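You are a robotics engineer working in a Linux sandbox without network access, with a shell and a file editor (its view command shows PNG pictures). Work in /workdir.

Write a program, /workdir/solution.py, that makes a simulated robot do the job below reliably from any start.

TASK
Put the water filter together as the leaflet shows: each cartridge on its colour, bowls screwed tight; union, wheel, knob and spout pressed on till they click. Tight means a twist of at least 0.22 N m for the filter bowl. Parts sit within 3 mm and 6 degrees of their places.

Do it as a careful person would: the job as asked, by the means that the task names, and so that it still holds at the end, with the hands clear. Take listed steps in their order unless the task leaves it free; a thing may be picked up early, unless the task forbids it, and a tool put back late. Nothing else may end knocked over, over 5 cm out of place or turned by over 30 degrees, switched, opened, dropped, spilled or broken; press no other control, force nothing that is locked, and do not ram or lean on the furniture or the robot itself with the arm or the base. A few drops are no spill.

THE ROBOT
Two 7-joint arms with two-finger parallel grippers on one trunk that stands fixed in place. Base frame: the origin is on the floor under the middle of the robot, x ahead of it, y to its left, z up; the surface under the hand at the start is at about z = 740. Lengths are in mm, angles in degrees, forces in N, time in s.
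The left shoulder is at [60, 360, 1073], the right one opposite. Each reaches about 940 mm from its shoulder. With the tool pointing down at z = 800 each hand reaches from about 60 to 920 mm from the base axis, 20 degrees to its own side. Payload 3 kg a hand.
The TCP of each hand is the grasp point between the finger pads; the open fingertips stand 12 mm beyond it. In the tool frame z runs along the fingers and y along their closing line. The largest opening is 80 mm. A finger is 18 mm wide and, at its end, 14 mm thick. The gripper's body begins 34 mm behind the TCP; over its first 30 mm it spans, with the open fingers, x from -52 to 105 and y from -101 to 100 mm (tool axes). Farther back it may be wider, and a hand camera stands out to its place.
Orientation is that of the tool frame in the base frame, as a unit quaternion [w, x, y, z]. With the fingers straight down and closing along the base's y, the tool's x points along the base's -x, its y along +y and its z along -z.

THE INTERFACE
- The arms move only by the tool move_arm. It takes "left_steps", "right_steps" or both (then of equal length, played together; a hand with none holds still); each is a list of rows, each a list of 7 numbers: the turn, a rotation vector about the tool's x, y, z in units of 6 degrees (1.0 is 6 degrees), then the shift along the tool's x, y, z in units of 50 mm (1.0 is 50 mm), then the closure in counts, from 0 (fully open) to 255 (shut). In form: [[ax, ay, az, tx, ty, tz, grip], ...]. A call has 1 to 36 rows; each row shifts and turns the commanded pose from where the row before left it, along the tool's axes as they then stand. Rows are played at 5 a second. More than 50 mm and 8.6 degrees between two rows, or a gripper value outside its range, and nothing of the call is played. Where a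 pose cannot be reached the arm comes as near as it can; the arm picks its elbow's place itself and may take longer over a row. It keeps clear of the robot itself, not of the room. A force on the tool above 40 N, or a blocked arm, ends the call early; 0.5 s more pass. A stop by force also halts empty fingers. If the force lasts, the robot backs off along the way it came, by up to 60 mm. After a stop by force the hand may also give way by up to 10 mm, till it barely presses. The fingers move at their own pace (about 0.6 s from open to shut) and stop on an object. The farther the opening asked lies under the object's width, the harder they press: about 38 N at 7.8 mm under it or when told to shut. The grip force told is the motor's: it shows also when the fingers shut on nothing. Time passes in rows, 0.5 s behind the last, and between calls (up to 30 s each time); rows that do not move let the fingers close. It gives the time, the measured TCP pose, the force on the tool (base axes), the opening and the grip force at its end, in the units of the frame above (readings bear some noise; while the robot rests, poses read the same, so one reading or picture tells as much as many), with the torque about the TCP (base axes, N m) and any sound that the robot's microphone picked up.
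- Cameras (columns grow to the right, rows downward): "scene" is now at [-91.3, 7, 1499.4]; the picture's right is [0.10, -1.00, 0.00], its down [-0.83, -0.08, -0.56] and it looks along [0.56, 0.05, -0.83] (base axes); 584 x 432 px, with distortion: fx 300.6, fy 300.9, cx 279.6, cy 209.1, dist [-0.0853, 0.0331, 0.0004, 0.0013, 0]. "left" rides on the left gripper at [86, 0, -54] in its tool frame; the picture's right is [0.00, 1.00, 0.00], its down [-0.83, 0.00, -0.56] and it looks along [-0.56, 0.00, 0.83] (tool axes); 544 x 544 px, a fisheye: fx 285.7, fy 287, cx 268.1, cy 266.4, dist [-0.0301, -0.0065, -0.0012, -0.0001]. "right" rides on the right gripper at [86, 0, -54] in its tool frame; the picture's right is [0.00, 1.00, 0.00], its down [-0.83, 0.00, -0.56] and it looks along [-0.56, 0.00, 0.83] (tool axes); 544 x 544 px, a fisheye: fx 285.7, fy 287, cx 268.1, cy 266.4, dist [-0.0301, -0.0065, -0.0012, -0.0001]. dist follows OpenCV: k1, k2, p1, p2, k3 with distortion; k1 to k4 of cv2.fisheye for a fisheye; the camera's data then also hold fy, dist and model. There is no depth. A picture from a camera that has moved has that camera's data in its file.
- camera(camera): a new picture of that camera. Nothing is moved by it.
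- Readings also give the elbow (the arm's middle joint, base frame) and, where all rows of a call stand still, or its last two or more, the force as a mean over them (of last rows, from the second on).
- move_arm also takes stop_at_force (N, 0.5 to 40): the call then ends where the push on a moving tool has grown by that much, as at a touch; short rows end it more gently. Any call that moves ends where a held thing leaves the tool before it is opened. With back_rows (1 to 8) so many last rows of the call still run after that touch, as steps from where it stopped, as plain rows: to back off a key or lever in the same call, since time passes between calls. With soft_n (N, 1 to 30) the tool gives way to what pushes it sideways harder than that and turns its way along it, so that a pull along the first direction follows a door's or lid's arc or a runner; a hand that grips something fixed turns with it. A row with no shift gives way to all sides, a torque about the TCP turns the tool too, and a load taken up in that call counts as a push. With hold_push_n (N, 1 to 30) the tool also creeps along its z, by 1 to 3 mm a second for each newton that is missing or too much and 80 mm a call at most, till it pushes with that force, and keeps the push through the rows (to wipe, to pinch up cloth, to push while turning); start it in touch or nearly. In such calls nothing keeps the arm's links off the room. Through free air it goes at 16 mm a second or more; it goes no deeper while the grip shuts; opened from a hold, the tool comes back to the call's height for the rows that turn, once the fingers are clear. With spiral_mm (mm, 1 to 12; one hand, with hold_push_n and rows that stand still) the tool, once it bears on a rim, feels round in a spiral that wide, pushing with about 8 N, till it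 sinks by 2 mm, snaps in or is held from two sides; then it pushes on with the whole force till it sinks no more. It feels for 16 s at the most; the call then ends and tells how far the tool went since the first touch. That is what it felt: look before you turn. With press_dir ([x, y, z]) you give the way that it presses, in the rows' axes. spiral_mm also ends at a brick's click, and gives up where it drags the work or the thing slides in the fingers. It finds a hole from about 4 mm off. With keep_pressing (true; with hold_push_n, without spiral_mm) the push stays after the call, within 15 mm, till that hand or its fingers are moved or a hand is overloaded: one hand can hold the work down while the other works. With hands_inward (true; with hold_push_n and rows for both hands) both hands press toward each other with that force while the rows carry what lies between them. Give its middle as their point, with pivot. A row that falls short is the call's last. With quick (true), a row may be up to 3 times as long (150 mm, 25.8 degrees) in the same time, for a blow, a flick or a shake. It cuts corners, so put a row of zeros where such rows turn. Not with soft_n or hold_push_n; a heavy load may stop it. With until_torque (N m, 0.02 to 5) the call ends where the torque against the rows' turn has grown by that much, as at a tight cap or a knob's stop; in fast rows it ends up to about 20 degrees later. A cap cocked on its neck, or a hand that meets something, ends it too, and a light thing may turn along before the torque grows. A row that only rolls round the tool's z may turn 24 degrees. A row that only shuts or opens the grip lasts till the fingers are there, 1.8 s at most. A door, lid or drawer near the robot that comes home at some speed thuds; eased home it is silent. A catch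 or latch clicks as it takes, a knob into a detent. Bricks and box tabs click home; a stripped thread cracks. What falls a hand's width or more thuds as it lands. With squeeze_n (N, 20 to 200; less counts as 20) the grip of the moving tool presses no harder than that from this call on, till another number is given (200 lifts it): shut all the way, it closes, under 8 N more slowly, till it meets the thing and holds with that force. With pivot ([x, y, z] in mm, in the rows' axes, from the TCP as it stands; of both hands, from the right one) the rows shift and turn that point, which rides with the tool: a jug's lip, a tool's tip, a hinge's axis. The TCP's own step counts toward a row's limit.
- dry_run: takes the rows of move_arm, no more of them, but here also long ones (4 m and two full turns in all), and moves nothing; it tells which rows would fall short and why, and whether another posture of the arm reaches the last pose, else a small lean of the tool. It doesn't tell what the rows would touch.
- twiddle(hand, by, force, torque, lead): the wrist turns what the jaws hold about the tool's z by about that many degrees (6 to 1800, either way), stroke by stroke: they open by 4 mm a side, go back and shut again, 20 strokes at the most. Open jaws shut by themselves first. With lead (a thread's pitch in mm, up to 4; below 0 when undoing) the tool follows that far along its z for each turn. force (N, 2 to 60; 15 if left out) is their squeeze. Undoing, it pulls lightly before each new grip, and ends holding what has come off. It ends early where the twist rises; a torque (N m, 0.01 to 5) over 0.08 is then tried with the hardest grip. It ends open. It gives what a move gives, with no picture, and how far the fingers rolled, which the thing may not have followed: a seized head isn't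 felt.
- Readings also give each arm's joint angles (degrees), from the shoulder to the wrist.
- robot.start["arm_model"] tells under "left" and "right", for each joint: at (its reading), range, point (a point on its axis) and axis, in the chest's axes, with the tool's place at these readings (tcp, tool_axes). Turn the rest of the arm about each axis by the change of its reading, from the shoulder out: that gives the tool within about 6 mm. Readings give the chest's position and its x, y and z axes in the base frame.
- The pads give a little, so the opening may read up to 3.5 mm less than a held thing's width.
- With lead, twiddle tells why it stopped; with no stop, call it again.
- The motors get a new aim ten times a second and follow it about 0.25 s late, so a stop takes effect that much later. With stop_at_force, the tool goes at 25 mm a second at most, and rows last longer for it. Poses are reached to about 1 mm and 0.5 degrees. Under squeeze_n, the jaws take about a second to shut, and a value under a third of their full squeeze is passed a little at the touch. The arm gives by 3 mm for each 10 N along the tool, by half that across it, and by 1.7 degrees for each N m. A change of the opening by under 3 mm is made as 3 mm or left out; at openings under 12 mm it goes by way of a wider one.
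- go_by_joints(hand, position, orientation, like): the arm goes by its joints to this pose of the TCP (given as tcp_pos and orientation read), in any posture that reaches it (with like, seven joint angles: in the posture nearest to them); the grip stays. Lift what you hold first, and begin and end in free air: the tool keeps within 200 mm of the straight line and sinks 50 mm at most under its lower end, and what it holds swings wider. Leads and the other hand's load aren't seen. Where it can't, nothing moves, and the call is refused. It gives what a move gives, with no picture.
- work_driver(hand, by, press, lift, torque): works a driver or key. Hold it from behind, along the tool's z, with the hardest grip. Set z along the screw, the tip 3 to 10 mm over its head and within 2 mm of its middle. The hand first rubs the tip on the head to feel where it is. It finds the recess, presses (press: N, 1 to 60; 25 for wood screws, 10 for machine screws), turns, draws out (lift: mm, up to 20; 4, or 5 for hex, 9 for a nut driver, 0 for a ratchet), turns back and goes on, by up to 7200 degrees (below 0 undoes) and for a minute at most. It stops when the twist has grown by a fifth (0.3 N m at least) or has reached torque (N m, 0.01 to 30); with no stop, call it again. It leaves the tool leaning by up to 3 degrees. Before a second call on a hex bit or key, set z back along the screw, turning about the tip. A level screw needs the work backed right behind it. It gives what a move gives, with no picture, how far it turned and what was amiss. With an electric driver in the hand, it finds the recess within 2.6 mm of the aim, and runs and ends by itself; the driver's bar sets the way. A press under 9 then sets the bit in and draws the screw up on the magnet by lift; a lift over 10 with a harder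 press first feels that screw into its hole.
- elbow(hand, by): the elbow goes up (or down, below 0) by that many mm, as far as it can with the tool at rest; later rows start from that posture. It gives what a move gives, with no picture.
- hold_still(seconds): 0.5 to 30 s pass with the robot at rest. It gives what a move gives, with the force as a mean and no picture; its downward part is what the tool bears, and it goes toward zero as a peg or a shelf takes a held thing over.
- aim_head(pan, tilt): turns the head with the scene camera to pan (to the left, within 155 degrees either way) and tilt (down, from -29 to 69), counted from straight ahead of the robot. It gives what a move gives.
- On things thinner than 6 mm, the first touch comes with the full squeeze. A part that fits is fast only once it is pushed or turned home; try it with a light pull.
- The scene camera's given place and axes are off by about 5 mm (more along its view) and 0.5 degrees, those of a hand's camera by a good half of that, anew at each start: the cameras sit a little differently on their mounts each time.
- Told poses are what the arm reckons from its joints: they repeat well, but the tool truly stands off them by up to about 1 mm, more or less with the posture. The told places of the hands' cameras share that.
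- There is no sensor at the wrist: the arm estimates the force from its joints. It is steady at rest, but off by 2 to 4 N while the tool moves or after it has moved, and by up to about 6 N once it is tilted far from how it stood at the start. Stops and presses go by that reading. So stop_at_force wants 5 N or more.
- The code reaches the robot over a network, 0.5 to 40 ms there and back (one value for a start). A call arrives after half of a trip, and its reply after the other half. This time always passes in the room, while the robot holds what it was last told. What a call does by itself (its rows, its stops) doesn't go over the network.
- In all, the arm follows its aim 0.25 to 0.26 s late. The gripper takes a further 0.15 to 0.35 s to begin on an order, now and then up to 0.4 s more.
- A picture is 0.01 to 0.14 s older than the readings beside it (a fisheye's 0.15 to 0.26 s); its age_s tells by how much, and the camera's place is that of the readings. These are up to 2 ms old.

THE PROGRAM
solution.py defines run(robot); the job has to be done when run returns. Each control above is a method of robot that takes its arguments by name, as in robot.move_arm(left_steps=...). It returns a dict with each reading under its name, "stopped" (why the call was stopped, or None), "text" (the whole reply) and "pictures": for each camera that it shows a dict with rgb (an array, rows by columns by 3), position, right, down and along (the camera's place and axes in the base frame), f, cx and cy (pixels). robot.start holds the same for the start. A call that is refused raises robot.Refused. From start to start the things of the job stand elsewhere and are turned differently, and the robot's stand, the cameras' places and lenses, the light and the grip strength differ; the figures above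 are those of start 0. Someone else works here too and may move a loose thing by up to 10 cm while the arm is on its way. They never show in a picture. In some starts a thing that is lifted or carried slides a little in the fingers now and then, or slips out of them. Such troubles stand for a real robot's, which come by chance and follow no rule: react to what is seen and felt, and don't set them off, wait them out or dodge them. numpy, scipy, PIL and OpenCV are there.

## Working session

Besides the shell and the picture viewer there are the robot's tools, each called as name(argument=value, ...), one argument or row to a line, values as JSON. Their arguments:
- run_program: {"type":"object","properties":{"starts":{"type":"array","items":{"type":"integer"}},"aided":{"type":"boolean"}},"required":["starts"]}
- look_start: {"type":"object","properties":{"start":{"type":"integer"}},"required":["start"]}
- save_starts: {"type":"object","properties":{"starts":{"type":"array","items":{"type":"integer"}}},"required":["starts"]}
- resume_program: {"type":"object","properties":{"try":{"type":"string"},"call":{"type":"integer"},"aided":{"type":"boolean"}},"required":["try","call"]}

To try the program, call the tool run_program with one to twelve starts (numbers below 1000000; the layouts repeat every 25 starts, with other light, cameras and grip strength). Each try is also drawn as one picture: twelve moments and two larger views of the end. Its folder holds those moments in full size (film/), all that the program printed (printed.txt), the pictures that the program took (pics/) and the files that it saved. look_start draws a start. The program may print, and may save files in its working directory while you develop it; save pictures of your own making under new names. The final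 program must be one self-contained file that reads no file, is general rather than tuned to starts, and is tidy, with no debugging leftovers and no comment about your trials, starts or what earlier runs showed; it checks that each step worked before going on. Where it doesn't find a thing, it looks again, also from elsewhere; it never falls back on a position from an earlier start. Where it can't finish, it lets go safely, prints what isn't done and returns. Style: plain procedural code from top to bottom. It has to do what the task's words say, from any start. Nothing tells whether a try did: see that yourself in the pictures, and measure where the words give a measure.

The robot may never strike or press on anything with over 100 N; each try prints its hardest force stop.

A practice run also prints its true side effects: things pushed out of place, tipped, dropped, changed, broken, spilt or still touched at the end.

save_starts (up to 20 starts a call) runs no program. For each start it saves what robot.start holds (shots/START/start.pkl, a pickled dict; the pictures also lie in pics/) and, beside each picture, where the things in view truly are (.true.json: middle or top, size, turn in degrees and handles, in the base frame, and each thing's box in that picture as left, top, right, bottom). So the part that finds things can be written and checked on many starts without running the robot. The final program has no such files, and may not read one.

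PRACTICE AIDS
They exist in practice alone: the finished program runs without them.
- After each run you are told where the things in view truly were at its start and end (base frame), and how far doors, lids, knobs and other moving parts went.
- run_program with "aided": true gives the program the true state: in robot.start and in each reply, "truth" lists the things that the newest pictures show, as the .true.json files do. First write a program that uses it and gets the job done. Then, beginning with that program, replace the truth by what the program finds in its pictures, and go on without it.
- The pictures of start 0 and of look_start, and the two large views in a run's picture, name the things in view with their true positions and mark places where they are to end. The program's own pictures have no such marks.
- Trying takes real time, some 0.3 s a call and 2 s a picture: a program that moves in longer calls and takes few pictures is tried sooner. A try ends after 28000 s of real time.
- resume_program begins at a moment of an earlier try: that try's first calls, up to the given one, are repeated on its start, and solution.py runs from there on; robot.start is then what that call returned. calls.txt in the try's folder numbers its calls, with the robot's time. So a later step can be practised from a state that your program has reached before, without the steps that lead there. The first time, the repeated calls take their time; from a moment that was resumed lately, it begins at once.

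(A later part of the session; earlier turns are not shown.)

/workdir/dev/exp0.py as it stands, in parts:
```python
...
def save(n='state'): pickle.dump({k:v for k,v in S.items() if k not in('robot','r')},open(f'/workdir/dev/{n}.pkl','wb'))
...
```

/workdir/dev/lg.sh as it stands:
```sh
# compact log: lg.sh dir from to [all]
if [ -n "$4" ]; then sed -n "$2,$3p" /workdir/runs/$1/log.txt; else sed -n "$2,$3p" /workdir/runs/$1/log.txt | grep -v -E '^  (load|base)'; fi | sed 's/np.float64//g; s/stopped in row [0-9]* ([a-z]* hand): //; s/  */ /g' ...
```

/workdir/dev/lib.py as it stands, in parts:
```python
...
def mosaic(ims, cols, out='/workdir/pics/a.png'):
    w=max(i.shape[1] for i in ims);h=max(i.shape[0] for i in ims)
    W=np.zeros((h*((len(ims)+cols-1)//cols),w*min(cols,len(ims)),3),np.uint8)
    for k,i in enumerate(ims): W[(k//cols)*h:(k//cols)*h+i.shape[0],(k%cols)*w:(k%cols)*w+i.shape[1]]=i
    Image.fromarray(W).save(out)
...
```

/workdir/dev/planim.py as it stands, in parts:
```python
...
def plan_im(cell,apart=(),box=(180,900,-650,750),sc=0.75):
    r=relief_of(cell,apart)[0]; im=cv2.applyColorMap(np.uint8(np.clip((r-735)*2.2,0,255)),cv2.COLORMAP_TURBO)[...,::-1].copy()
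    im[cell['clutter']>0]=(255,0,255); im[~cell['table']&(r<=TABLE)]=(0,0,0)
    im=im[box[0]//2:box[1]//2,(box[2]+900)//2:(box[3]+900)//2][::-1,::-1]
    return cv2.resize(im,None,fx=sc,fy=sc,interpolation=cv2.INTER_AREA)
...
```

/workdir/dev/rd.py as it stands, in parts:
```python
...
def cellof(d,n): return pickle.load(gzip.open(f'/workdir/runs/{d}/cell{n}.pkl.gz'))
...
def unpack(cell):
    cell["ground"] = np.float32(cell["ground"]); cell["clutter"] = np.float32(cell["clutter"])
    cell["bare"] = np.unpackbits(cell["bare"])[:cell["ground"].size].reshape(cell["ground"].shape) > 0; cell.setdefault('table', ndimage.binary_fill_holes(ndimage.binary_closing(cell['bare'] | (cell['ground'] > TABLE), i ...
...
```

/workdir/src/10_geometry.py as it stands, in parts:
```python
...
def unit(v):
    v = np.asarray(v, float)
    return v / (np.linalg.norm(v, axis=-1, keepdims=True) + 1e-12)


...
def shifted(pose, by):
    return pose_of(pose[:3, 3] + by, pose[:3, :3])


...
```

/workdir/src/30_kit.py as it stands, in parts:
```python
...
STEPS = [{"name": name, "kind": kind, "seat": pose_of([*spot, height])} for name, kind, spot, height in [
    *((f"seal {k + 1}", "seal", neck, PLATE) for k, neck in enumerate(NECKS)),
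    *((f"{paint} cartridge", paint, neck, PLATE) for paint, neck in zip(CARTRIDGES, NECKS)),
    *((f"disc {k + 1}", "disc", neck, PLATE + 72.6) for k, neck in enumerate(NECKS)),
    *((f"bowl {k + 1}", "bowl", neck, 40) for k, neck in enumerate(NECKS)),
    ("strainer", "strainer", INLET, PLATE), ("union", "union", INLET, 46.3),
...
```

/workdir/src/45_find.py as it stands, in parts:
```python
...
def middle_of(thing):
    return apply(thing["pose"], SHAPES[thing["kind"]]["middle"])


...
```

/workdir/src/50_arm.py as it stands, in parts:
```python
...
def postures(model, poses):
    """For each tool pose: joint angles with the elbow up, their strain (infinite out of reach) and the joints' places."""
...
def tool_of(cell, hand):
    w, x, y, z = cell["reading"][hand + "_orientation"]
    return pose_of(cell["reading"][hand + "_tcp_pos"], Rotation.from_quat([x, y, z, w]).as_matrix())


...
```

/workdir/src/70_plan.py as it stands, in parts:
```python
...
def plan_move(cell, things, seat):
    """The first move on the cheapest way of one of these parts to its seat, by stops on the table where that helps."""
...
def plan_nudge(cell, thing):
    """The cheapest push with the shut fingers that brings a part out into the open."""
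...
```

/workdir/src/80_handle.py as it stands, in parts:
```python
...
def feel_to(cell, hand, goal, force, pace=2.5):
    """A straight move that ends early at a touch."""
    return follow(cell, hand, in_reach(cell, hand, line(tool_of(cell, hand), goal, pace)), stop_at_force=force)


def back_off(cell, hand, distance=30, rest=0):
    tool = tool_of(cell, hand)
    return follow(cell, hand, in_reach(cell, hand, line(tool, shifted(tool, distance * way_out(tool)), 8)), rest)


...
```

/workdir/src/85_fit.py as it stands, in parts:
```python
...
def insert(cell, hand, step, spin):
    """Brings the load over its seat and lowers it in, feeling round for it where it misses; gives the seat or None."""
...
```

```bash
cd /workdir; for s in 42 43 44 45; do echo "#### $s"; grep -E '^==|insert|work|seen|   !' runs/036_start$s/log.txt | sed 's/np.float64//g; s/stopped in row [0-9]* ([a-z]* hand): //; s/  */ /g' | cut -c1-80 | awk '/cream cart/{exit} {print}'; done; echo; sh dev/lg.sh 036_start43 255 285 all; sh dev/lg.sh 036_start46 75 100 all
```

```text
#### 42
== seal 1 call None
 insert [ 0.2 -0.3 16.1] [-1.9, 1.0, 1.0] 0
 work [ 1.2 -0.3 -0.8] [-1.8, 8.4, 20.8]
 seen [ 0.2 -1.2 -0.2] r0.70 d2.6 t2/0 1.9
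== seal 2 call 111
 insert [ 0.2 0.2 16.8] [-1.6, 3.4, 1.1] 0
 work [-0.2 -0.4 3.4] [-3.6, 3.4, 14.0]
 work [ 0.4 -0.2 -0.9] [-5.1, 8.9, 28.1]
 ! move_arm None the force on the tool passed its limit at 40 N (the readings ar
 seen [ 0. -0.3 -0.4] r0.65 d2.4 t2/0 1.6
== seal 3 call 140
 insert [-0.6 -0.1 16.5] [-0.9, 0.4, -1.5] 0
 work [ 0.7 -0.3 5.4] [0.7, 4.1, 16.5]
 work [ 0.7 -0.1 -0.8] [-1.2, 8.9, 28.8]
 seen [-0.6 -1.2 -0.8] r0.70 d1.9 t1/0 1.3
#### 43
== seal 1 call None
 insert [ 0.3 0.3 15.9] [-2.3, 0.1, 2.9] 0
 work [ 1.4 -0.8 -0.9] [-5.6, 0.2, 20.2]
 seen [ 1. -0.9 -0.2] r0.72 d0.7 t2/0 2.1
== seal 2 call 114
 insert [-0.1 -0.1 16.7] [0.2, -0.5, 1.0] 0
 work [ 1.1 -0.1 -0.8] [-3.1, 5.6, 18.8]
 seen [ 0.2 -0.8 -0.4] r0.72 d1.0 t2/0 1.6
== seal 3 call 141
 insert [-0.1 -0.2 16.7] [0.8, -1.9, -0.1] 0
 ! move_arm None the force on the tool passed its limit at 40 N (the readings ar
 work [ 1.3 0.5 12.5] [-0.7, -0.3, 0.5]
 work [ 0.8 -0.9 -0.9] [-5.1, 7.9, 28.4]
 seen [-0.4 -0.9 0.1] r0.74 d1.3 t2/0 2.2
#### 44
== seal 1 call None
 insert [ 0.1 -0. 17.4] [0.8, -0.2, 0.8] 0
 work [1.1 0.1 9.3] [-6.1, 3.5, 18.4]
 work [ 1. 0. -0.2] [-6.3, 4.4, 27.5]
 seen [ 0.5 -0.7 -0.2] r0.72 d1.6 t1/0 1.3
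== seal 2 call 111
 insert [ 0.2 -0.2 16.5] [-1.3, 0.2, 2.3] 0
 work [ 1.2 -0.2 -0.1] [-4.2, 3.8, 18.9]
 seen [-0. -0.4 -0.3] r0.70 d0.7 t1/0 1.2
== seal 3 call 140
 insert [ 0.2 -0.2 15.8] [0.1, 1.3, 3.2] 0
 work [ 0.7 -0.5 -0.4] [-1.7, 0.7, 14.9]
 seen [-0.2 -1.1 -0.3] r0.64 d1.1 t1/0 1.2
#### 45
== seal 1 call None
 insert [ 0.3 -0.5 16.1] [-0.2, -1.7, 0.1] 0
 work [ 0.1 -0.7 1.1] [-4.4, -2.0, 12.4]
 work [ 0.2 -0.2 -0.2] [-8.1, 2.6, 28.4]
 ! move_arm None the force on the tool passed its limit at 40 N (the readings ar
 seen [ 0.2 -0.7 -0. ] r0.70 d1.1 t2/0 2.0
== seal 2 call 113
 insert [-0.2 0.1 20.7] [1.4, -1.3, -0.1] 0
 work [ 1.1 -1.8 -0.1] [-3.9, 1.3, 16.3]
 seen [ 0.2 -0.6 0. ] r0.59 d1.4 t1/0 1.1
== seal 3 call 140
 insert [ 0.2 -0. 16. ] [-0.5, -3.6, 2.0] 0
 work [ 1.4 0.2 -0.3] [-1.6, 0.0, 20.6]
 seen [-0. -0.3 -0.1] r0.72 d0.8 t2/0 1.6

== bowl 3 call 434
inspect right bowl r0.50 d0.9 t90/90
 nudge 9.5 [ 0.9 -0.3 0. ]
inspect right bowl r0.19 d23.4 t90/90
base ['r0.49 d2.1 t0/0 y-0 c0.49', 'r0.19 d352.7 t0/0 y71 c0.19']
leaflet ['r0.75 [773, 107, 874] t60 c0.45']
bowl ['r0.56 d0.8 t90/90 c0.36', 'r0.15 d68.3 t93/90 c0.15']
bowl ['r0.09 d53.8 t0/0 c0.07', 'r0.08 d72.8 t1/0 c0.07']
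union ['r0.68 d0.8 t1/0 y-0 c0.68']
wheel ['r0.60 d0.8 t18/19 c0.60']
knob ['r0.59 [640, -187, 761] t3 c0.59']
spout ['r0.41 [391, -331, 814] t1 c0.41', 'r0.12 [559, -231, 813] t1 c0.12']
strainer ['r0.49 d2.2 t0/0 c0.49', 'r0.18 d679.4 t90/0 c0.18']
surveyed call 541 1278.0 1618
inspect right bowl r0.56 d0.8 t90/90
 nudge 9.6 [ 0.9 -0.3 0. ]
 ! move_arm None the force on the tool passed its limit at 93 N (the readings are from after the stop); the commanded pose is now the measured one
inspect right bowl r0.49 d1.2 t90/90
 nudge 9.9 [1. 0. 0.]
inspect right bowl r0.54 d1.0 t90/90
bowl 3 right cost 55.4 lean 90.0 [ 454.8 -516. 768.4] t 1369.3 1711
 pregrasp r0.53 d0.8 t90/90 moved [ 0.1 -0. -0.1] paint 0.9 0.9
 down [-0.1 0. -0.3] None
 shut 56.0 32.0 of 57.0
 load [-0.9 0.5 -0. ] [ 0.3 -0.2 0. ] 0.5
 load [-0.8 0.5 -0.1] [-0.4 -0.2 -0. ] 0.5
 load is r0.00 d1.4 t90/90 w 56.0
 put down [ 0. -0.6 0.7] 56.0
inspect right bowl r0.55 d1.4 t90/90
bowl 3 right cost 11.9 lean 40.0 [ 688. -516. 740.] t 1413.1 1757
 pregrasp r0.55 d1.4 t90/90 moved [0.1 0. 0.1] paint 0.9 0.8
 side [-0.1 1.2 0.1] 0.7
 load [-0.2 0.2 1.2] [-0.1 0.1 0. ] 0.6
 load [0.3 0.2 0.6] [-0.1 -0.7 0. ] 0.6
 load is r0.00 d1.0 t1/0 w 36.9
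 insert [ 0.2 0.1 -0.4] [-0.9, 2.2, 2.0] 0
 base [-0.1 -0.2 -0.1] -0.2 [0.51, 0.51]
 seen [ 0.5 -0.4 -0.5] r0.51 d1.1 t0/0 0.3
== black cartridge call 191
inspect left black r0.70 d2.1 t90/90
black cartridge left cost 11.9 lean 60.0 [720.1 252. 740. ] t 418.9 521
 pregrasp r0.67 d2.1 t90/90 moved [ 0.1 0.1 -0. ] paint 0.7 0.7
 down [ 0.3 -0.4 -0.6] None
 shut 35.6 33.9 of 37.0
 ! move_arm None the held thing left the tool; the commanded pose is now the measured one
base ['r0.49 d0.7 t0/0 y0 c0.49']
leaflet ['r0.73 [731, -90, 873] t60 c0.57']
bowl ['r0.61 d1.9 t90/90 c0.61', 'r0.52 d1.5 t90/90 c0.52', 'r0.49 d0.6 t90/90 c0.49']
orange ['r0.60 d1.8 t1/0 c0.60']
union ['r0.69 d1.4 t1/0 y-1 c0.69']
black ['r0.68 d1.4 t90/90 c0.68', 'r0.07 d416.3 t89/90 c0.07']
wheel ['r0.51 d1.4 t2/0 c0.51']
knob ['r0.61 [523, -227, 760] t3 c0.61']
disc ['r0.51 d1.8 t2/0 c0.51', 'r0.44 d0.7 t1/0 c0.44', 'r0.40 d1.9 t2/0 c0.40']
spout ['r0.33 [343, -383, 814] t1 c0.33', 'r0.22 [365, 593, 756] t90 c0.17']
strainer ['r0.59 d0.9 t90/90 c0.59', 'r0.25 d548.0 t90/90 c0.13']
surveyed call 258 527.9 686
```

```bash
cd /workdir; head -3 runs/036_start43/calls.txt | cut -c1-300; awk 'NR>=541 && NR<=562' runs/036_start43/calls.txt | cut -c1-260; ls runs/036_start43 | head -20; ls runs/036_start43/film | head -20
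```

```text
1 4.4 s move_arm
2 7.4 s move_arm
3 7.5 s camera
541 1278.1 s camera
542 1308.9 s elbow
543 1309.9 s move_arm
544 1309.9 s camera
545 1310.9 s elbow
546 1312.1 s move_arm
547 1312.1 s camera
548 1320.2 s move_arm
549 1321.0 s elbow
550 1323.0 s move_arm
551 1323.7 s move_arm
552 1327.8 s move_arm
553 1329.5 s move_arm
554 1335.0 s elbow
555 1337.0 s move_arm
556 1337.0 s camera
557 1338.0 s elbow
558 1339.4 s move_arm
559 1339.4 s camera
560 1347.6 s move_arm
561 1348.4 s elbow
562 1350.2 s move_arm
calls.txt
cell0.pkl.gz
cell1.pkl.gz
cell10.pkl.gz
cell11.pkl.gz
cell12.pkl.gz
cell13.pkl.gz
cell14.pkl.gz
cell15.pkl.gz
cell16.pkl.gz
cell2.pkl.gz
cell3.pkl.gz
cell4.pkl.gz
cell5.pkl.gz
cell6.pkl.gz
cell7.pkl.gz
cell8.pkl.gz
cell9.pkl.gz
cellS1.pkl.gz
cellS2.pkl.gz
00_0s.png
01_62s.png
02_115s.png
03_168s.png
04_269s.png
05_380s.png
06_596s.png
07_824s.png
08_1120s.png
09_1310s.png
10_1636s.png
11_1877s.png
```

```bash
cd /workdir; sh dev/lg.sh 036_start46 100 200 | grep -v -E "^(base|leaflet|bowl|orange|union|black|wheel|knob|disc|spout|strainer|cream) \[" ; tail -30 runs/036_start46/printed.txt | cut -c1-250
```

```text
surveyed call 258 527.9 686
inspect left black r0.65 d1.5 t89/90
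black cartridge left cost 12.0 lean 60.0 [720.1 252. 740. ] t 569.7 713
 pregrasp r0.64 d1.4 t89/90 moved [ 0.1 -0. -0.1] paint 0.7 0.8
 down [-0.2 0.4 0.9] None
 shut 36.0 33.9 of 37.0
 put down [ 0.5 0. -0.4] 36.0
inspect left black r0.66 d1.6 t0/0
black cartridge left cost 0.0 lean 0.0 seat t 609.6 750
 pregrasp r0.62 d1.7 t0/0 moved [-0. 0.1 0.1] paint 0.8 0.8
 down [-0.2 0.9 0. ] None
 shut 36.3 33.8 of 37.0
 watch [105 -24 340] 6.7 1.0 0.0
 side [ 0.6 -0.5 -1.3] 0.5
 insert [ 0.7 0.2 -0.2] [-1.7, 1.6, 0.3] 0
 seen [-0.5 0.1 -0.5] r0.52 d1.7 t1/0 0.6
== orange cartridge call 298
inspect left orange r0.64 d1.0 t0/0
orange cartridge left cost 0.0 lean 0.0 seat t 660.1 806
 pregrasp r0.64 d1.0 t0/0 moved [-0. 0. 0.] paint 0.8 0.9
 down [-0.4 0.3 0.3] None
 shut 36.9 34.2 of 37.0
 watch [180 -12 340] 6.7 1.0 0.0
 side [ 1.4 0.1 -0.7] 0.6
 insert [ 0.6 0.2 -0.5] [-0.3, 0.9, 0.9] 0
 seen [-0.9 0.2 -0.6] r0.58 d1.6 t0/0 0.1
== disc 1 call 320
inspect left disc r0.38 d1.7 t1/0
disc 1 left cost 2.0 lean 0.0 seat t 715.4 864
 pregrasp r0.39 d1.6 t1/0 moved [-0.2 -0.1 0.1] paint 0.9 0.8
 down [-0.4 -0. -0.6] None
 shut 40.6 33.7 of 41.8
 watch [180 -12 340] 8.3 1.0 0.1
 host [0.1 0.3 0. ] 0.5
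 side [ 0.3 -0.4 -0.4] 0.6
 host [0.6 0.3 0. ] 0.5
 insert [ 0.6 0.1 -0.1] [-3.0, 0.7, 6.3] 0
 seen [0.7 0.3 0.1] r0.56 d1.2 t0/0 0.3
== disc 2 call 342
inspect right disc r0.49 d0.8 t1/0
disc 2 right cost 3.1 lean 0.0 seat t 778.8 923
 pregrasp r0.44 d0.8 t0/0 moved [ 0. 0.1 -0.2] paint 0.6 0.7
 down [ 0.2 0.4 -0.7] None
 shut 40.3 33.9 of 41.8
 watch [210 -24 290] 8.3 0.9 0.2
 host [0.7 0.4 0. ] 0.6
 side [0.6 2.1 0.2] 0.6
 host [0.8 0.5 0. ] 0.6
 insert [0.6 0.7 0.5] [-1.3, 0.2, 1.0] 0
 seen [1.3 0.5 0.1] r0.43 d0.3 t0/0 0.2
== disc 3 call 366
inspect right disc r0.45 d0.8 t0/0
disc 3 right cost 5.0 lean 0.0 seat t 831.4 975
 pregrasp r0.47 d0.7 t0/0 moved [ 0.1 -0.1 -0.1] paint 0.7 0.7
 down [ 15.5 -20.7 118.1] None
 shut 56.1 0.1 of 41.8
inspect right disc r0.46 d0.4 t1/0
disc 3 right cost 5.0 lean 0.0 seat t 844.4 989
 pregrasp r0.47 d0.4 t1/0 moved [ 0. -0. 0.1] paint 0.8 0.8
 down [ 14.4 -19.1 136.5] None
 shut 56.1 0.0 of 41.8
inspect right disc r0.48 d0.7 t1/0
disc 3 right cost 5.0 lean 0.0 seat t 859.7 1006
 pregrasp r0.47 d0.8 t1/0 moved [0.1 0.1 0. ] paint 0.8 0.8
 down [ 11.8 -15.8 147.8] None
 shut 56.1 0.0 of 41.8
    if not any(advance(cell, step) for _ in range(TRIES)):
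           ~~~^^^^^^^^^^^^^^^^^^^^^^^^^^^^^^^^^^^^^^^^^^^
  File "solution.py", line 1882, in <genexpr>
    if not any(advance(cell, step) for _ in range(TRIES)):
               ~~~~~~~^^^^^^^^^^^^
  File "solution.py", line 1837, in advance
    if cell["unsure"] and not survey(cell):
                              ~~~~~~^^^^^^
  File "solution.py", line 1176, in survey
    views = [view_from(cell, hand, tool_pose([x + aside[0], SIDE[hand] * y + aside[1], TABLE + 320], 0, tilt))
             ~~~~~~~~~^^^^^^^^^^^^^^^^^^^^^^^^^^^^^^^^^^^^^^^^^^^^^^^^^^^^^^^^^^^^^^^^^^^^^^^^^^^^^^^^^^^^^^^^
  File "solution.py", line 1112, in view_from
    travel(cell, hand, at_least(pose, safe_height(cell, hand, [pose])), rest=4)
    ~~~~~~^^^^^^^^^^^^^^^^^^^^^^^^^^^^^^^^^^^^^^^^^^^^^^^^^^^^^^^^^^^^^^^^^^^^^
  File "solution.py", line 1078, in travel
    take_route(cell, hand, goal, rest)
    ~~~~~~~~~~^^^^^^^^^^^^^^^^^^^^^^^^
  File "solution.py", line 1066, in take_route
    if "force" not in str(follow(cell, hand, route(cell, hand, goal, extra), rest)["stopped"]):
                          ~~~~~~^^^^^^^^^^^^^^^^^^^^^^^^^^^^^^^^^^^^^^^^^^^^^^^^^^
  File "solution.py", line 976, in follow
    reply = command(cell, "move_arm", **{hand + "_steps": rows_along(cell, hand, list(part))}, **options)
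  File "solution.py", line 916, in command
    reply = getattr(cell["robot"], name)(**arguments)
    return self._answer()
           ~~~~~~~~~~~~^^
Refused: row 1 steps farther than a row can; nothing moved
```

```bash
cd /workdir; tail -5 runs/036_start46/log.txt | cut -c1-200; tail -60 runs/036_start46/calls.txt | awk '{printf "%s:%s:%s ", $1,$2,$4}'; ls runs/036_start46/film runs/036_start46/*.png; ls runs/036_start46/pics | tail -30 | tr '\n' ' '
```

```text
  base [0. 0. 0.] 0.0 [0.0, 0.0]
  load [-0.2 -0.8 -0.5] [ 0.1  0.2 -0. ] 0.6
  load [-0.3 -0.6 -0.4] [ 0.6  0.3 -0.1] 0.6
  load is r0.00 d1.2 t1/0 w 40.0
 put down [-0.8  0.5  0.2] 40.0
516:1098.5:camera 517:1101.0:move_arm 518:1101.0:camera 519:1103.8:move_arm 520:1103.8:camera 521:1106.5:move_arm 522:1106.5:camera 523:1109.0:move_arm 524:1109.0:camera 525:1111.5:move_arm 526:1111.5:camera 527:1114.3:move_arm 528:1114.3:camera 529:1116.8:move_arm 530:1116.8:camera 531:1119.5:move_arm 532:1119.5:camera 533:1122.0:move_arm 534:1126.4:move_arm 535:1126.4:camera 536:1128.9:move_arm 537:1128.9:camera 538:1131.7:move_arm 539:1131.7:camera 540:1134.4:move_arm 541:1134.4:camera 542:1136.9:move_arm 543:1136.9:camera 544:1139.5:move_arm 545:1139.5:camera 546:1142.2:move_arm 547:1142.2:camera 548:1144.7:move_arm 549:1144.7:camera 550:1147.5:move_arm 551:1147.5:camera 552:1182.8:move_arm 553:1186.5:move_arm 554:1186.5:camera 555:1187.5:elbow 556:1192.1:move_arm 557:1192.2:camera 558:1194.9:elbow 559:1197.9:move_arm 560:1197.9:camera 561:1201.0:move_arm 562:1202.9:move_arm 563:1204.2:move_arm 564:1205.4:elbow 565:1207.3:move_arm 566:1207.3:camera 567:1208.3:elbow 568:1210.5:move_arm 569:1210.5:camera 570:1212.1:move_arm 571:1214.0:move_arm 572:1215.4:move_arm 573:1216.7:move_arm 574:1218.1:elbow 575:1220.0:move_arm runs/036_start46/film.png

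runs/036_start46/film:
00_0s.png
01_44s.png
02_83s.png
03_122s.png
04_203s.png
05_283s.png
06_356s.png
07_507s.png
08_732s.png
09_909s.png
10_1065s.png
11_1220s.png
585_left.json 585_left.png 589_right.json 589_right.png 591_right.json 591_right.png 593_right.json 593_right.png 595_right.json 595_right.png 597_right.json 597_right.png 599_right.json 599_right.png 601_right.json 601_right.png 603_right.json 603_right.png 605_right.json 605_right.png 609_right.json 609_right.png 612_right.json 612_right.png 615_right.json 615_right.png 621_right.json 621_right.png 624_right.json 624_right.png 
```

```bash
cd /workdir; sh dev/lg.sh 036_start46 185 300 | grep -v -E "^(base|leaflet|bowl|orange|union|black|wheel|knob|disc|spout|strainer|cream) \[" | tail -32; python - <<'E'
from PIL import Image
a=[Image.open(f'/workdir/runs/036_start46/film/{n}') for n in ('09_909s.png','11_1220s.png')]
print(a[0].size)
w,h=a[0].size
im=Image.new('RGB',(2*w,h)); im.paste(a[0],(0,0)); im.paste(a[1],(w,0)); im.thumbnail((1400,700)); im.save('/tmp/m.png')
E
```

```text
 pregrasp r0.47 d0.4 t1/0 moved [ 0. -0. 0.1] paint 0.8 0.8
 down [ 14.4 -19.1 136.5] None
 shut 56.1 0.0 of 41.8
inspect right disc r0.48 d0.7 t1/0
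disc 3 right cost 5.0 lean 0.0 seat t 859.7 1006
 pregrasp r0.47 d0.8 t1/0 moved [0.1 0.1 0. ] paint 0.8 0.8
 down [ 11.8 -15.8 147.8] None
 shut 56.1 0.0 of 41.8
surveyed call 459 968.4 1174
inspect right disc r0.43 d0.4 t1/0
disc 3 right cost 5.0 lean 0.0 seat t 1012.8 1205
 pregrasp r0.43 d0.6 t1/0 moved [0. 0.2 0. ] paint 0.8 0.8
 down [ 14. -8.4 125.9] None
 shut 56.1 0.0 of 41.8
inspect right disc r0.43 d0.8 t2/0
disc 3 right cost 5.0 lean 0.0 seat t 1027.1 1221
 pregrasp r0.44 d0.6 t2/0 moved [-0.2 -0. -0. ] paint 0.8 0.8
 down [ 11.6 -7.1 140.5] None
 shut 56.1 0.1 of 41.8
inspect right disc r0.38 d1.5 t4/0
disc 3 right cost 5.0 lean 0.0 seat t 1041.5 1237
 pregrasp r0.40 d1.3 t4/0 moved [ 0. -0.3 0. ] paint 0.8 0.8
 down [ 9.5 -6. 143.5] None
 shut 56.1 0.1 of 41.8
surveyed call 551 1147.5 1416
inspect right disc r0.51 d1.2 t1/0
disc 3 right cost 5.0 lean 0.0 seat t 1192.1 1449
 pregrasp r0.53 d1.2 t1/0 moved [ 0. -0. 0.1] paint 0.7 0.8
 down [-0.1 0.1 -0.3] None
 shut 40.0 34.3 of 41.8
 put down [-0.8 0.5 0.2] 40.0
(640, 400)
```

View /tmp/m.png

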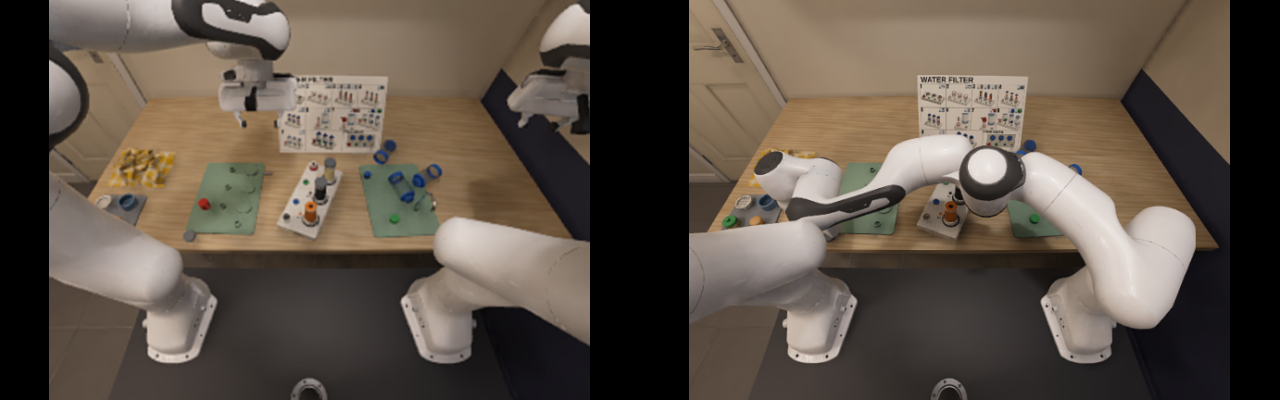

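```bash
cd /workdir; cat dev/rd.py | head -40; cat dev/planim.py; cat dev/lib.py | head -30; sh dev/lg.sh 036_start44 326 410 | grep -v -E "^(base|leaflet|bowl|orange|union|black|knob|disc|spout|strainer|cream) \[" | head -60
```

```text
from lib import *
import gzip
def cellof(d,n): return pickle.load(gzip.open(f'/workdir/runs/{d}/cell{n}.pkl.gz'))
def pics(d,a=1,b=9999): return [f for f in sorted(glob.glob(f'/workdir/runs/{d}/pics/*.png'),key=num) if a<=num(f)<=b and 'scene' not in f]
def num(f): return int(f.split('/')[-1].split('_')[0])
def near(d,p,a=1,b=9999,dist=200):
    out=[]
    for f in pics(d,a,b):
        j=json.load(open(f.replace('.png','.json'))); r=np.array(p)-j['position']
        if np.linalg.norm(r)<dist and angle_between(r,j['along'])<35: out.append(f)
    return out
def anycell(d): return pickle.load(gzip.open(sorted(glob.glob(f'/workdir/runs/{d}/cell[1-9S]*.pkl.gz'))[0]))
def views(d,fs,w=80,m=None):
    f=f'/workdir/runs/{d}/mounts.pkl'; m=m or (pickle.load(open(f,'rb')) if os.path.exists(f) else anycell(d)['mounts']); V=[]
    for f in fs:
        h='left' if 'left' in f else 'right'; v=loadview(f,m[h],w); v['hand']=h; add_paints(v); V.append(v)
    return V
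def truth_of(d):
    t=json.load(open(glob.glob(f'/workdir/shots/{int(d.split("start")[1])%25}/pics/*scene*.true.json')[0])); return t['things']
def unpack(cell):
    cell["ground"] = np.float32(cell["ground"]); cell["clutter"] = np.float32(cell["clutter"])
    cell["bare"] = np.unpackbits(cell["bare"])[:cell["ground"].size].reshape(cell["ground"].shape) > 0; cell.setdefault('table', ndimage.binary_fill_holes(ndimage.binary_closing(cell['bare'] | (cell['ground'] > TABLE), iterations=5))); return cell
def first_survey(d):
    """views of the first survey, calibrated (cached)"""
    fs=pics(d)[:38]; f=f'/workdir/runs/{d}/mounts.pkl'
    if glob.glob(f'/workdir/runs/{d}/cell[1-9S]*.pkl.gz'): m=anycell(d)['mounts']
    elif os.path.exists(f): m=pickle.load(open(f,'rb'))
    else:
        t=truth_of(d)[0]; B=pose_of([*t['centre'][:2],TABLE],turn(Z*t['yaw'])); m={}
        for h,a in (('left',8),('right',23)): m[h]=calibrate([loadview(x) for x in fs[a:a+6]],B)[0]
        pickle.dump(m,open(f,'wb'))
    return views(d,fs[:8]+fs[14:23]+fs[29:],m=m)
from rd import *
def plan_im(cell,apart=(),box=(180,900,-650,750),sc=0.75):
    r=relief_of(cell,apart)[0]; im=cv2.applyColorMap(np.uint8(np.clip((r-735)*2.2,0,255)),cv2.COLORMAP_TURBO)[...,::-1].copy()
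    im[cell['clutter']>0]=(255,0,255); im[~cell['table']&(r<=TABLE)]=(0,0,0)
    im=im[box[0]//2:box[1]//2,(box[2]+900)//2:(box[3]+900)//2][::-1,::-1]
    return cv2.resize(im,None,fx=sc,fy=sc,interpolation=cv2.INTER_AREA)
if __name__=='__main__':
    ims=[plan_im(unpack(cellof('033_start37','Offline')))]+[plan_im(unpack(cellof(f'035_start{s}','S1'))) for s in (38,39,40)]
    mosaic(ims,2,'/tmp/m.png')
# development access to the program's parts
import glob, json, sys, pickle
from PIL import Image
for _f in sorted(glob.glob('/workdir/src/[0-9]*.py')):
    exec(compile(open(_f).read(), _f, 'exec'), globals())
CAM_NOM = pose_of([86,0,-54], np.array([[0,1,0],[-.8265,0,-.563],[-.563,0,.8265]]).T)
def loadview(path, fix=np.eye(4), w=80):
    p = json.load(open(path.replace('.png','.json'))); p['rgb'] = np.array(Image.open(path).convert('RGB'))
    R = Rotation.from_matrix(np.array([p['right'],p['down'],p['along']]).T).as_matrix()
    v = make_view(p, pose_of(p['position'], R)@inverse(CAM_NOM), w); v['name']=path.split('/')[-1]; v['pose']=v['told']@fix
    return v
def crop(v,p,r,size=300,gamma=.8):
    c=project(v,np.array([p],float))[0]; r=r*286/np.linalg.norm(v['pose'][:3,3]-p); sc=size/(2*r)
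    return cv2.warpAffine((255*(v['rgb']/255.)**gamma).astype(np.uint8),np.array([[sc,0,-(c[0]-r)*sc],[0,sc,-(c[1]-r)*sc]]),(size,size),flags=cv2.INTER_CUBIC)
def overlay(view, things, box=None, sc=4, size=None):
    pts=[seen_edges(s,p,view,[t for t in things if t[1] is not p])[1] for s,p in things]
    pts=np.vstack(pts)
    if box is None:
        if not len(pts): return np.zeros((size or 10,size or 10,3),np.uint8)
        lo,hi=pts.min(0)-10,pts.max(0)+10
        if size: m=(lo+hi)/2; r=(hi-lo).max()/2; lo,hi=m-r,m+r
        box=(*lo,*hi)
    if size: sc=size/(box[2]-box[0])
    W,H=(size,size) if size else (int((box[2]-box[0])*sc),int((box[3]-box[1])*sc))
    M=np.array([[sc,0,-box[0]*sc],[0,sc,-box[1]*sc]])
    im=cv2.warpAffine(view['rgb'],M,(W,H),flags=cv2.INTER_CUBIC)
    for p in pts: cv2.circle(im,tuple(int(x) for x in np.round((p-box[:2])*sc*16)),14,(0,255,255),-1,cv2.LINE_AA,4)
    cv2.putText(im,view.get('name',''),(2,10),0,.35,(255,255,0),1)
    return im
def mosaic(ims, cols, out='/workdir/pics/a.png'):
 seen [ 0.5 0.4 -0.3] r0.48 d0.9 t1/0 y0 0.6
== wheel call 607
inspect left wheel r0.40 d0.8 t0/0
wheel left cost 3.2 lean 20.0 seat t 1704.5 2241
 pregrasp r0.41 d0.5 t1/0 moved [-0. -0.2 0.4] paint 0.8 0.9
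 down [0.4 0.4 0.3] None
 shut 30.8 29.8 of 31.8
 ! move_arm thud the held thing left the tool; the commanded pose is now the measured one
wheel ['r0.44 d3.2 t99/84 c0.44']
surveyed call 673 1819.0 2382
inspect right wheel r0.46 d1.1 t84/84
 nudge -2.8 [-0.5 -0.9 0. ]
inspect right wheel r0.26 d2.4 t36/84
wheel left cost 10.1 lean 35.0 seat t 1887.6 2437
inspect left wheel r0.49 d2.6 t98/84
wheel left cost 40.3 lean 55.0 seat t 1907.5 2453
 pregrasp r0.47 d2.5 t98/84 moved [ 0.1 0.2 -0. ] paint 0.9 0.9
 down [ 0. -0.4 1.4] None
 shut 30.4 30.1 of 31.8
 watch [105 0 250] 9.3 0.5 0.0
 side [ 0.1 -0.7 0.3] 0.4
 insert [-0.1 -0.5 12.4] [-0.4, -4.8, 0.2] 0
 side [-0.2 -0.5 0.3] 0.4
 insert [-0.5 0.1 12.2] [-2.6, -4.0, 1.6] 0
 spiral [ 1. -0. 11.6] None
 side [-0.2 -0.6 0.1] 0.4
 insert [ 0.3 -0.8 12.5] [0.3, -5.2, 1.0] 0
 spiral [ 1.5 -1. 12.2] None
 side [-0.1 -0.2 0.4] 0.4
 insert [-0.1 -0.3 12.6] [0.4, -7.2, 1.1] 0
 spiral [ 0.7 0.7 12.2] None
 put down [-0.2 0.2 -1.1] 30.4
wheel ['r0.70 d1.3 t84/84 c0.70']
surveyed call 789 2130.4 2901
inspect right wheel r0.48 d1.2 t84/84
 nudge -7.4 [-0.8 -0.6 0. ]
inspect right wheel r0.42 d1.4 t84/84
 nudge -2.3 [-1. 0. 0.]
inspect right wheel r0.47 d1.1 t84/84
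 nudge 4.2 [ 0.9 -0.3 0. ]
inspect right wheel r0.46 d1.3 t94/90
 nudge 6.6 [-0.9 0.3 0. ]
inspect right wheel r0.45 d0.9 t90/90
 nudge 5.1 [1. 0. 0.]
 ! move_arm None the force on the tool passed its limit at 40 N (the readings are from after the stop); the commanded pose is now the measured one
inspect right wheel r0.45 d1.6 t87/84
 nudge 7.5 [-1. 0. 0.]
inspect right wheel r0.37 d2.1 t85/84
 nudge 10.4 [1. 0. 0.]
inspect right wheel r0.47 d0.6 t92/90
 nudge 4.7 [0.9 0.3 0. ]
END ['wheel', 'knob', 'spout'] 2376.0 3106
```

```bash
cd /workdir; sh dev/lg.sh 036_start45 194 215 all; grep -n "bowl" runs/036_start43/log.txt | grep -E "cost|==" | cut -c1-120
```

```text
 twiddle 0.3 731.0 7 [0.08, -0.37, -0.06]
 ! twiddle None the twist at the wrist rose to the torque asked for
 twiddle 0.3 0.0 2 [-0.02, -0.09, -0.09]
 base [-0.4 -0.6 -0.3] -0.2 [0.66, 0.66]
 seen [-0.2 -0.7 -0.5] r0.51 d1.0 t0/0 0.2
== bowl 2 call 351
inspect right bowl r0.55 d0.9 t90/90
bowl 2 right cost 12.3 lean 60.0 [592. -4. 740.] t 878.0 1055
 pregrasp r0.53 d0.8 t90/90 moved [ 0.1 -0.2 0. ] paint 0.9 0.8
 ! move_arm None the arm was blocked (forearm on something outside); the commanded pose is now the measured one
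 down [ 3. 2.5 18.9] the arm was blocked (forearm
 shut 70.6 0.1 of 57.0
inspect right bowl r0.55 d0.9 t90/90
bowl 2 right cost 12.3 lean 60.0 [592. -4. 740.] t 902.4 1081
 pregrasp r0.53 d0.9 t90/90 moved [-0.1 -0.1 0. ] paint 0.7 0.8
 down [1.6 0.5 0.2] None
 shut 55.8 30.4 of 57.0
 load [-0.2 -0.4 -2.9] [-0.6 -0.5 0. ] 0.9
 load [ -0.6 -0.6 -10.6] [-0.8 -0.7 -0. ] 0.9
 load is r0.00 d0.9 t0/1 w 55.8
 put down [-0.1 0.3 1. ] 55.8
inspect left bowl r0.50 d1.3 t0/0
188:== bowl 1 call 336
190:bowl 1 right cost 10.9 lean 50.0 [ 592. -100.  740.] t 781.9 893
199:bowl 1 left cost 0.0 lean 0.0 seat t 828.5 936
217:== bowl 2 call 379
219:bowl 2 right cost 21.8 lean 90.0 [ 550.8 -516.   768.4] t 952.1 1132
228:bowl 2 right cost 11.7 lean 40.0 [ 752. -340.  740.] t 989.5 1174
237:bowl 2 right cost 0.0 lean 0.0 seat t 1024.6 1211
255:== bowl 3 call 434
275:bowl 3 right cost 55.4 lean 90.0 [ 454.8 -516.   768.4] t 1369.3 1711
284:bowl 3 right cost 11.9 lean 40.0 [ 688. -516.  740.] t 1413.1 1757
293:bowl 3 right cost 0.0 lean 0.0 seat t 1455.0 1802
```

```bash
cd /workdir/dev; cat > /tmp/t.py <<'E'
from planim import *
np.set_printoptions(precision=1,suppress=True,linewidth=160)
c=unpack(cellof('036_start45',10))
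parts=[t for t in c['things'] if t['kind']=='bowl' and 'seat' not in t]
seat=c['base']['pose']@STEPS[10]['seat']
for t in parts: t['seen by']='right'; print(middle_of(t),t['pose'][:3,2])
m=plan_move(c,parts,seat); g=m['from']@m['grip']; print(m['cost'],m['hand']); print(g)
a,s,p=postures(c['arms'][m['hand']],[g]); print(a,s); print(p[0])
print([ (t['kind'],middle_of(t)) for t in c['things'] if t['kind'] in('leaflet','base')])
i1=plan_im(c)
c=unpack(cellof('036_start43','S2'))
t=[t for t in c['things'] if t['kind']=='bowl' and 'seat' not in t][0]; print(middle_of(t),t['pose'][:3,2])
n=plan_nudge(c,t); print(n); a,s,p=postures(c['arms'][n['hand']],[n['tool'],shifted(n['tool'],46*n['way'])]); print(a,s); print(p[0])
print([ (t['kind'],middle_of(t)) for t in c['things'] if t['kind'] in('leaflet','base')])
mosaic([i1,plan_im(c)],2,'/tmp/m.png')
E
python - < /tmp/t.py
```

```text
[ 693.7 -277.9  775.9] [-1.   0.2  0. ]
[ 390.1 -225.8  776.7] [-0.7 -0.7 -0. ]
12.159241788753565 right
[[   0.8   -0.2    0.5  657.7]
 [  -0.2   -1.    -0.1 -270.2]
 [   0.5    0.    -0.9  780. ]
 [   0.     0.     0.     1. ]]
[[  34.7   40.5  -24.1  128.6   -1.   -12.6 -147.3]] [1.]
[[  60.3 -360.  1073.2]
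 [  60.3 -360.  1073.2]
 [ 229.1 -242.8 1313.2]
 [ 295.4 -238.1 1264.3]
 [ 484.5 -282.6  923. ]
 [ 484.5 -282.6  923. ]
 [ 609.1 -259.8  866.8]]
[('base', array([513.4, 157.4, 769.9])), ('leaflet', array([804.3, 146.6, 871.4]))]
[ 371.6 -397.6  776.6] [-0.6  0.8  0. ]
{'cost': np.float64(9.657617746963682), 'hand': 'right', 'tool': array([[  -0.8,   -0.5,    0.3,  307. ],
       [  -0.5,    0.9,    0.2, -372.5],
       [  -0.3,    0. ,   -0.9,  765. ],
       [   0. ,    0. ,    0. ,    1. ]]), 'way': array([ 0.9, -0.3,  0. ])}
[[  -1.7   11.3    1.8  164.6  144.3   16.4 -173.9]
 [  -4.1   14.2    2.8  158.5  135.5   13.7 -166.3]] [3.6 1.5]
[[  59.9 -359.8 1073. ]
 [  59.9 -359.8 1073. ]
 [ 121.9 -361.7 1382.8]
 [ 202.8 -361.4 1366.7]
 [ 312.3 -358.7  989.4]
 [ 312.3 -358.7  989.4]
 [ 277.4 -389.6  859. ]]
[('base', array([471.6,   0.8, 771.6])), ('leaflet', array([772.6, 106.5, 873.5]))]
```

View /tmp/m.png

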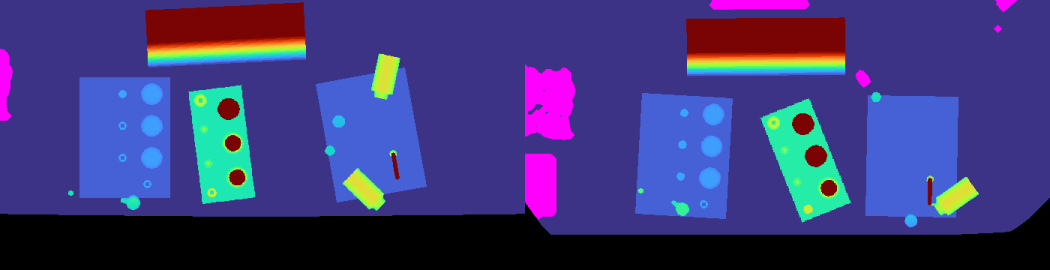

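```bash
cd /workdir; cat dev/exp1.py; cp solution.py /tmp/sol_036.py; cp -r src /tmp/src_036; cat > solution.py <<'E'
import sys; sys.path.insert(0,'/workdir/dev')
from rd import *
def run(robot):
    np.set_printoptions(precision=1,suppress=True,linewidth=160)
    cell=unpack(cellof('036_start43','S2')); cell.update(robot=robot,reading=dict(robot.start))
    def show(tag):
        r=cell['reading']; print(tag,np.array(r['right_tcp_pos']),np.array(r['right_wrist_force']),np.array(r['right_joint angles']).round(0),str(r['stopped'])[:70])
    print(cell['arms']['right']['range'].T); print(robot.start['text'][:200]); show('start'); T=tool_of(cell,'right'); print(T[:3,:3])
    cell['opening']['right']=0
    way=unit([0.93,-0.34,0])
    feel_to(cell,'right',shifted(T,46*way),10,4); show('push'); print(cell['reading']['text'][:500])
    back_off(cell,'right',45); show('back')
E
```

```text
import sys; sys.path.insert(0,'/workdir/dev')
from lib import *
def begin(robot,d,n):
    cell=pickle.load(gzip.open(f'/workdir/runs/{d}/cell{n}.pkl.gz')); cell['robot']=robot; cell['reading']=dict(robot.start)
    cell["ground"] = np.float32(cell["ground"]); cell["clutter"] = np.float32(cell["clutter"])
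    cell["bare"] = np.unpackbits(cell["bare"])[:cell["ground"].size].reshape(cell["ground"].shape) > 0
    cell['opening']={h:cell['reading'][h+'_width'] for h in SIDE}
    return cell
def truths(cell,h,name):
    r=command(cell,'camera',camera=h); return [t for t in r['truth'] if name in t['name']]
```

resume_program(
  try="036_start43",
  call=551,
  aided=true,
)

```text
start 43: the program ran to its end; ended at 1328 s after 2 calls; force stops 1, the hardest at 40 N; side effects: none; picture: runs/037_start43/film.png
truly, at the start (base frame, mm): filter base middle [473.0, 2.0, 770.0], turned -158.0 degrees; bowl seal middle [422.0, 257.0, 758.0], turned -93.0 degrees; sediment cartridge middle [555.0, 411.0, 790.0], turned -89.0 degrees; centring disc middle [427.0, 335.0, 760.0], turned -93.0 degrees; bowl seal middle [507.0, 252.0, 758.0], turned -93.0 degrees; carbon cartridge middle [619.0, 503.0, 759.0], turned 170.0 degrees; centring disc middle [512.0, 330.0, 760.0], turned -93.0 degrees; bowl seal middle [592.0, 248.0, 758.0], turned -93.0 degrees; mineral cartridge middle [444.0, 395.0, 790.0], turned 81.0 degrees; centring disc middle [616.0, 344.0, 759.0], turned 122.0 degrees; inlet strainer middle [388.0, 444.0, 764.0], turned 91.0 degrees; filter bowl middle [547.0, -222.0, 777.0], turned 144.0 degrees; filter bowl middle [485.0, -404.0, 776.0], turned -177.0 degrees; filter bowl middle [371.0, -398.0, 776.0], turned -145.0 degrees; hose union middle [342.0, 340.0, 764.0], turned -128.0 degrees; month wheel middle [311.0, -281.0, 753.0], turned -73.0 degrees
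truly, at the end (base frame, mm): filter base middle [473.0, 1.0, 770.0], turned -158.0 degrees; bowl seal middle [399.0, -61.0, 777.0], turned -77.0 degrees; sediment cartridge middle [570.0, 8.0, 817.0], turned -51.0 degrees; centring disc middle [484.0, -26.0, 859.0], turned -160.0 degrees; bowl seal middle [484.0, -27.0, 777.0], turned -101.0 degrees; carbon cartridge middle [484.0, -26.0, 817.0], turned 172.0 degrees; centring disc middle [570.0, 8.0, 859.0], turned -101.0 degrees; bowl seal middle [570.0, 7.0, 777.0], turned -84.0 degrees; mineral cartridge middle [398.0, -61.0, 817.0], turned -31.0 degrees; centring disc middle [398.0, -61.0, 859.0], turned 30.0 degrees; inlet strainer middle [391.0, 441.0, 764.0], turned 91.0 degrees; filter bowl middle [569.0, 8.0, 837.0], turned -101.0 degrees; filter bowl middle [484.0, -27.0, 837.0], turned 1.0 degrees; filter bowl middle [372.0, -398.0, 776.0], turned -145.0 degrees; hose union middle [347.0, 336.0, 764.0], turned -127.0 degrees; month wheel middle [311.0, -281.0, 753.0], turned -73.0 degrees
[[-164.  -99. -164.    6. -164.  -33. -209.]
 [ 164.   99.  164.  174.  164.  179.  119.]]
time_s: 1323.7
left_tcp_pos: [320.7, 680.2, 1130.3]
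left_orientation: [-0.002, -0.086, 0.996, 0.002]
left_wrist_force: [-1.5, -0.8, -0.5]
left_wrist_torque: [0.1, 0.08, -0.06]
left_width: 80.1
left_gr
start [ 306.9 -373.3  868.4] [-0.1 -2.5 -0.4] [-128.   22.  127.  167.  141.  -12. -174.] None
[[-0.8 -0.5  0.3]
 [-0.5  0.9  0.2]
 [-0.3 -0.  -0.9]]
push [ 349.  -388.4  868.5] [-0.1 -3.6 -1.4] [-111.   22.  109.  160.  135.  -14. -171.] None
time_s: 1326.7
left_tcp_pos: [320.8, 680.1, 1130.2]
left_orientation: [-0.002, -0.086, 0.996, 0.002]
left_wrist_force: [-0.9, 0.8, 0.6]
left_wrist_torque: [-0.11, 0.0, -0.09]
left_width: 80.1
left_grasp_force: 0.1
left_joint angles: [-37.8, -26.5, -11.2, 136.2, -5.7, 69.9, -36.0]
left_elbow: [-4.1, 330.9, 1392.0]
right_tcp_pos: [349.0, -388.4, 868.5]
right_orientation: [0.167, -0.256, 0.951, 0.043]
right_wrist_force: [-0.1, -3.6, -1.4]
right_wrist_torque: [0.25, -0.15, -0.06]
right_width: 0.0
ri
back [ 349.3 -388.8  914. ] [-0.4 -2.9  0. ] [-120.   30.  119.  158.  139.  -25. -175.] None
```

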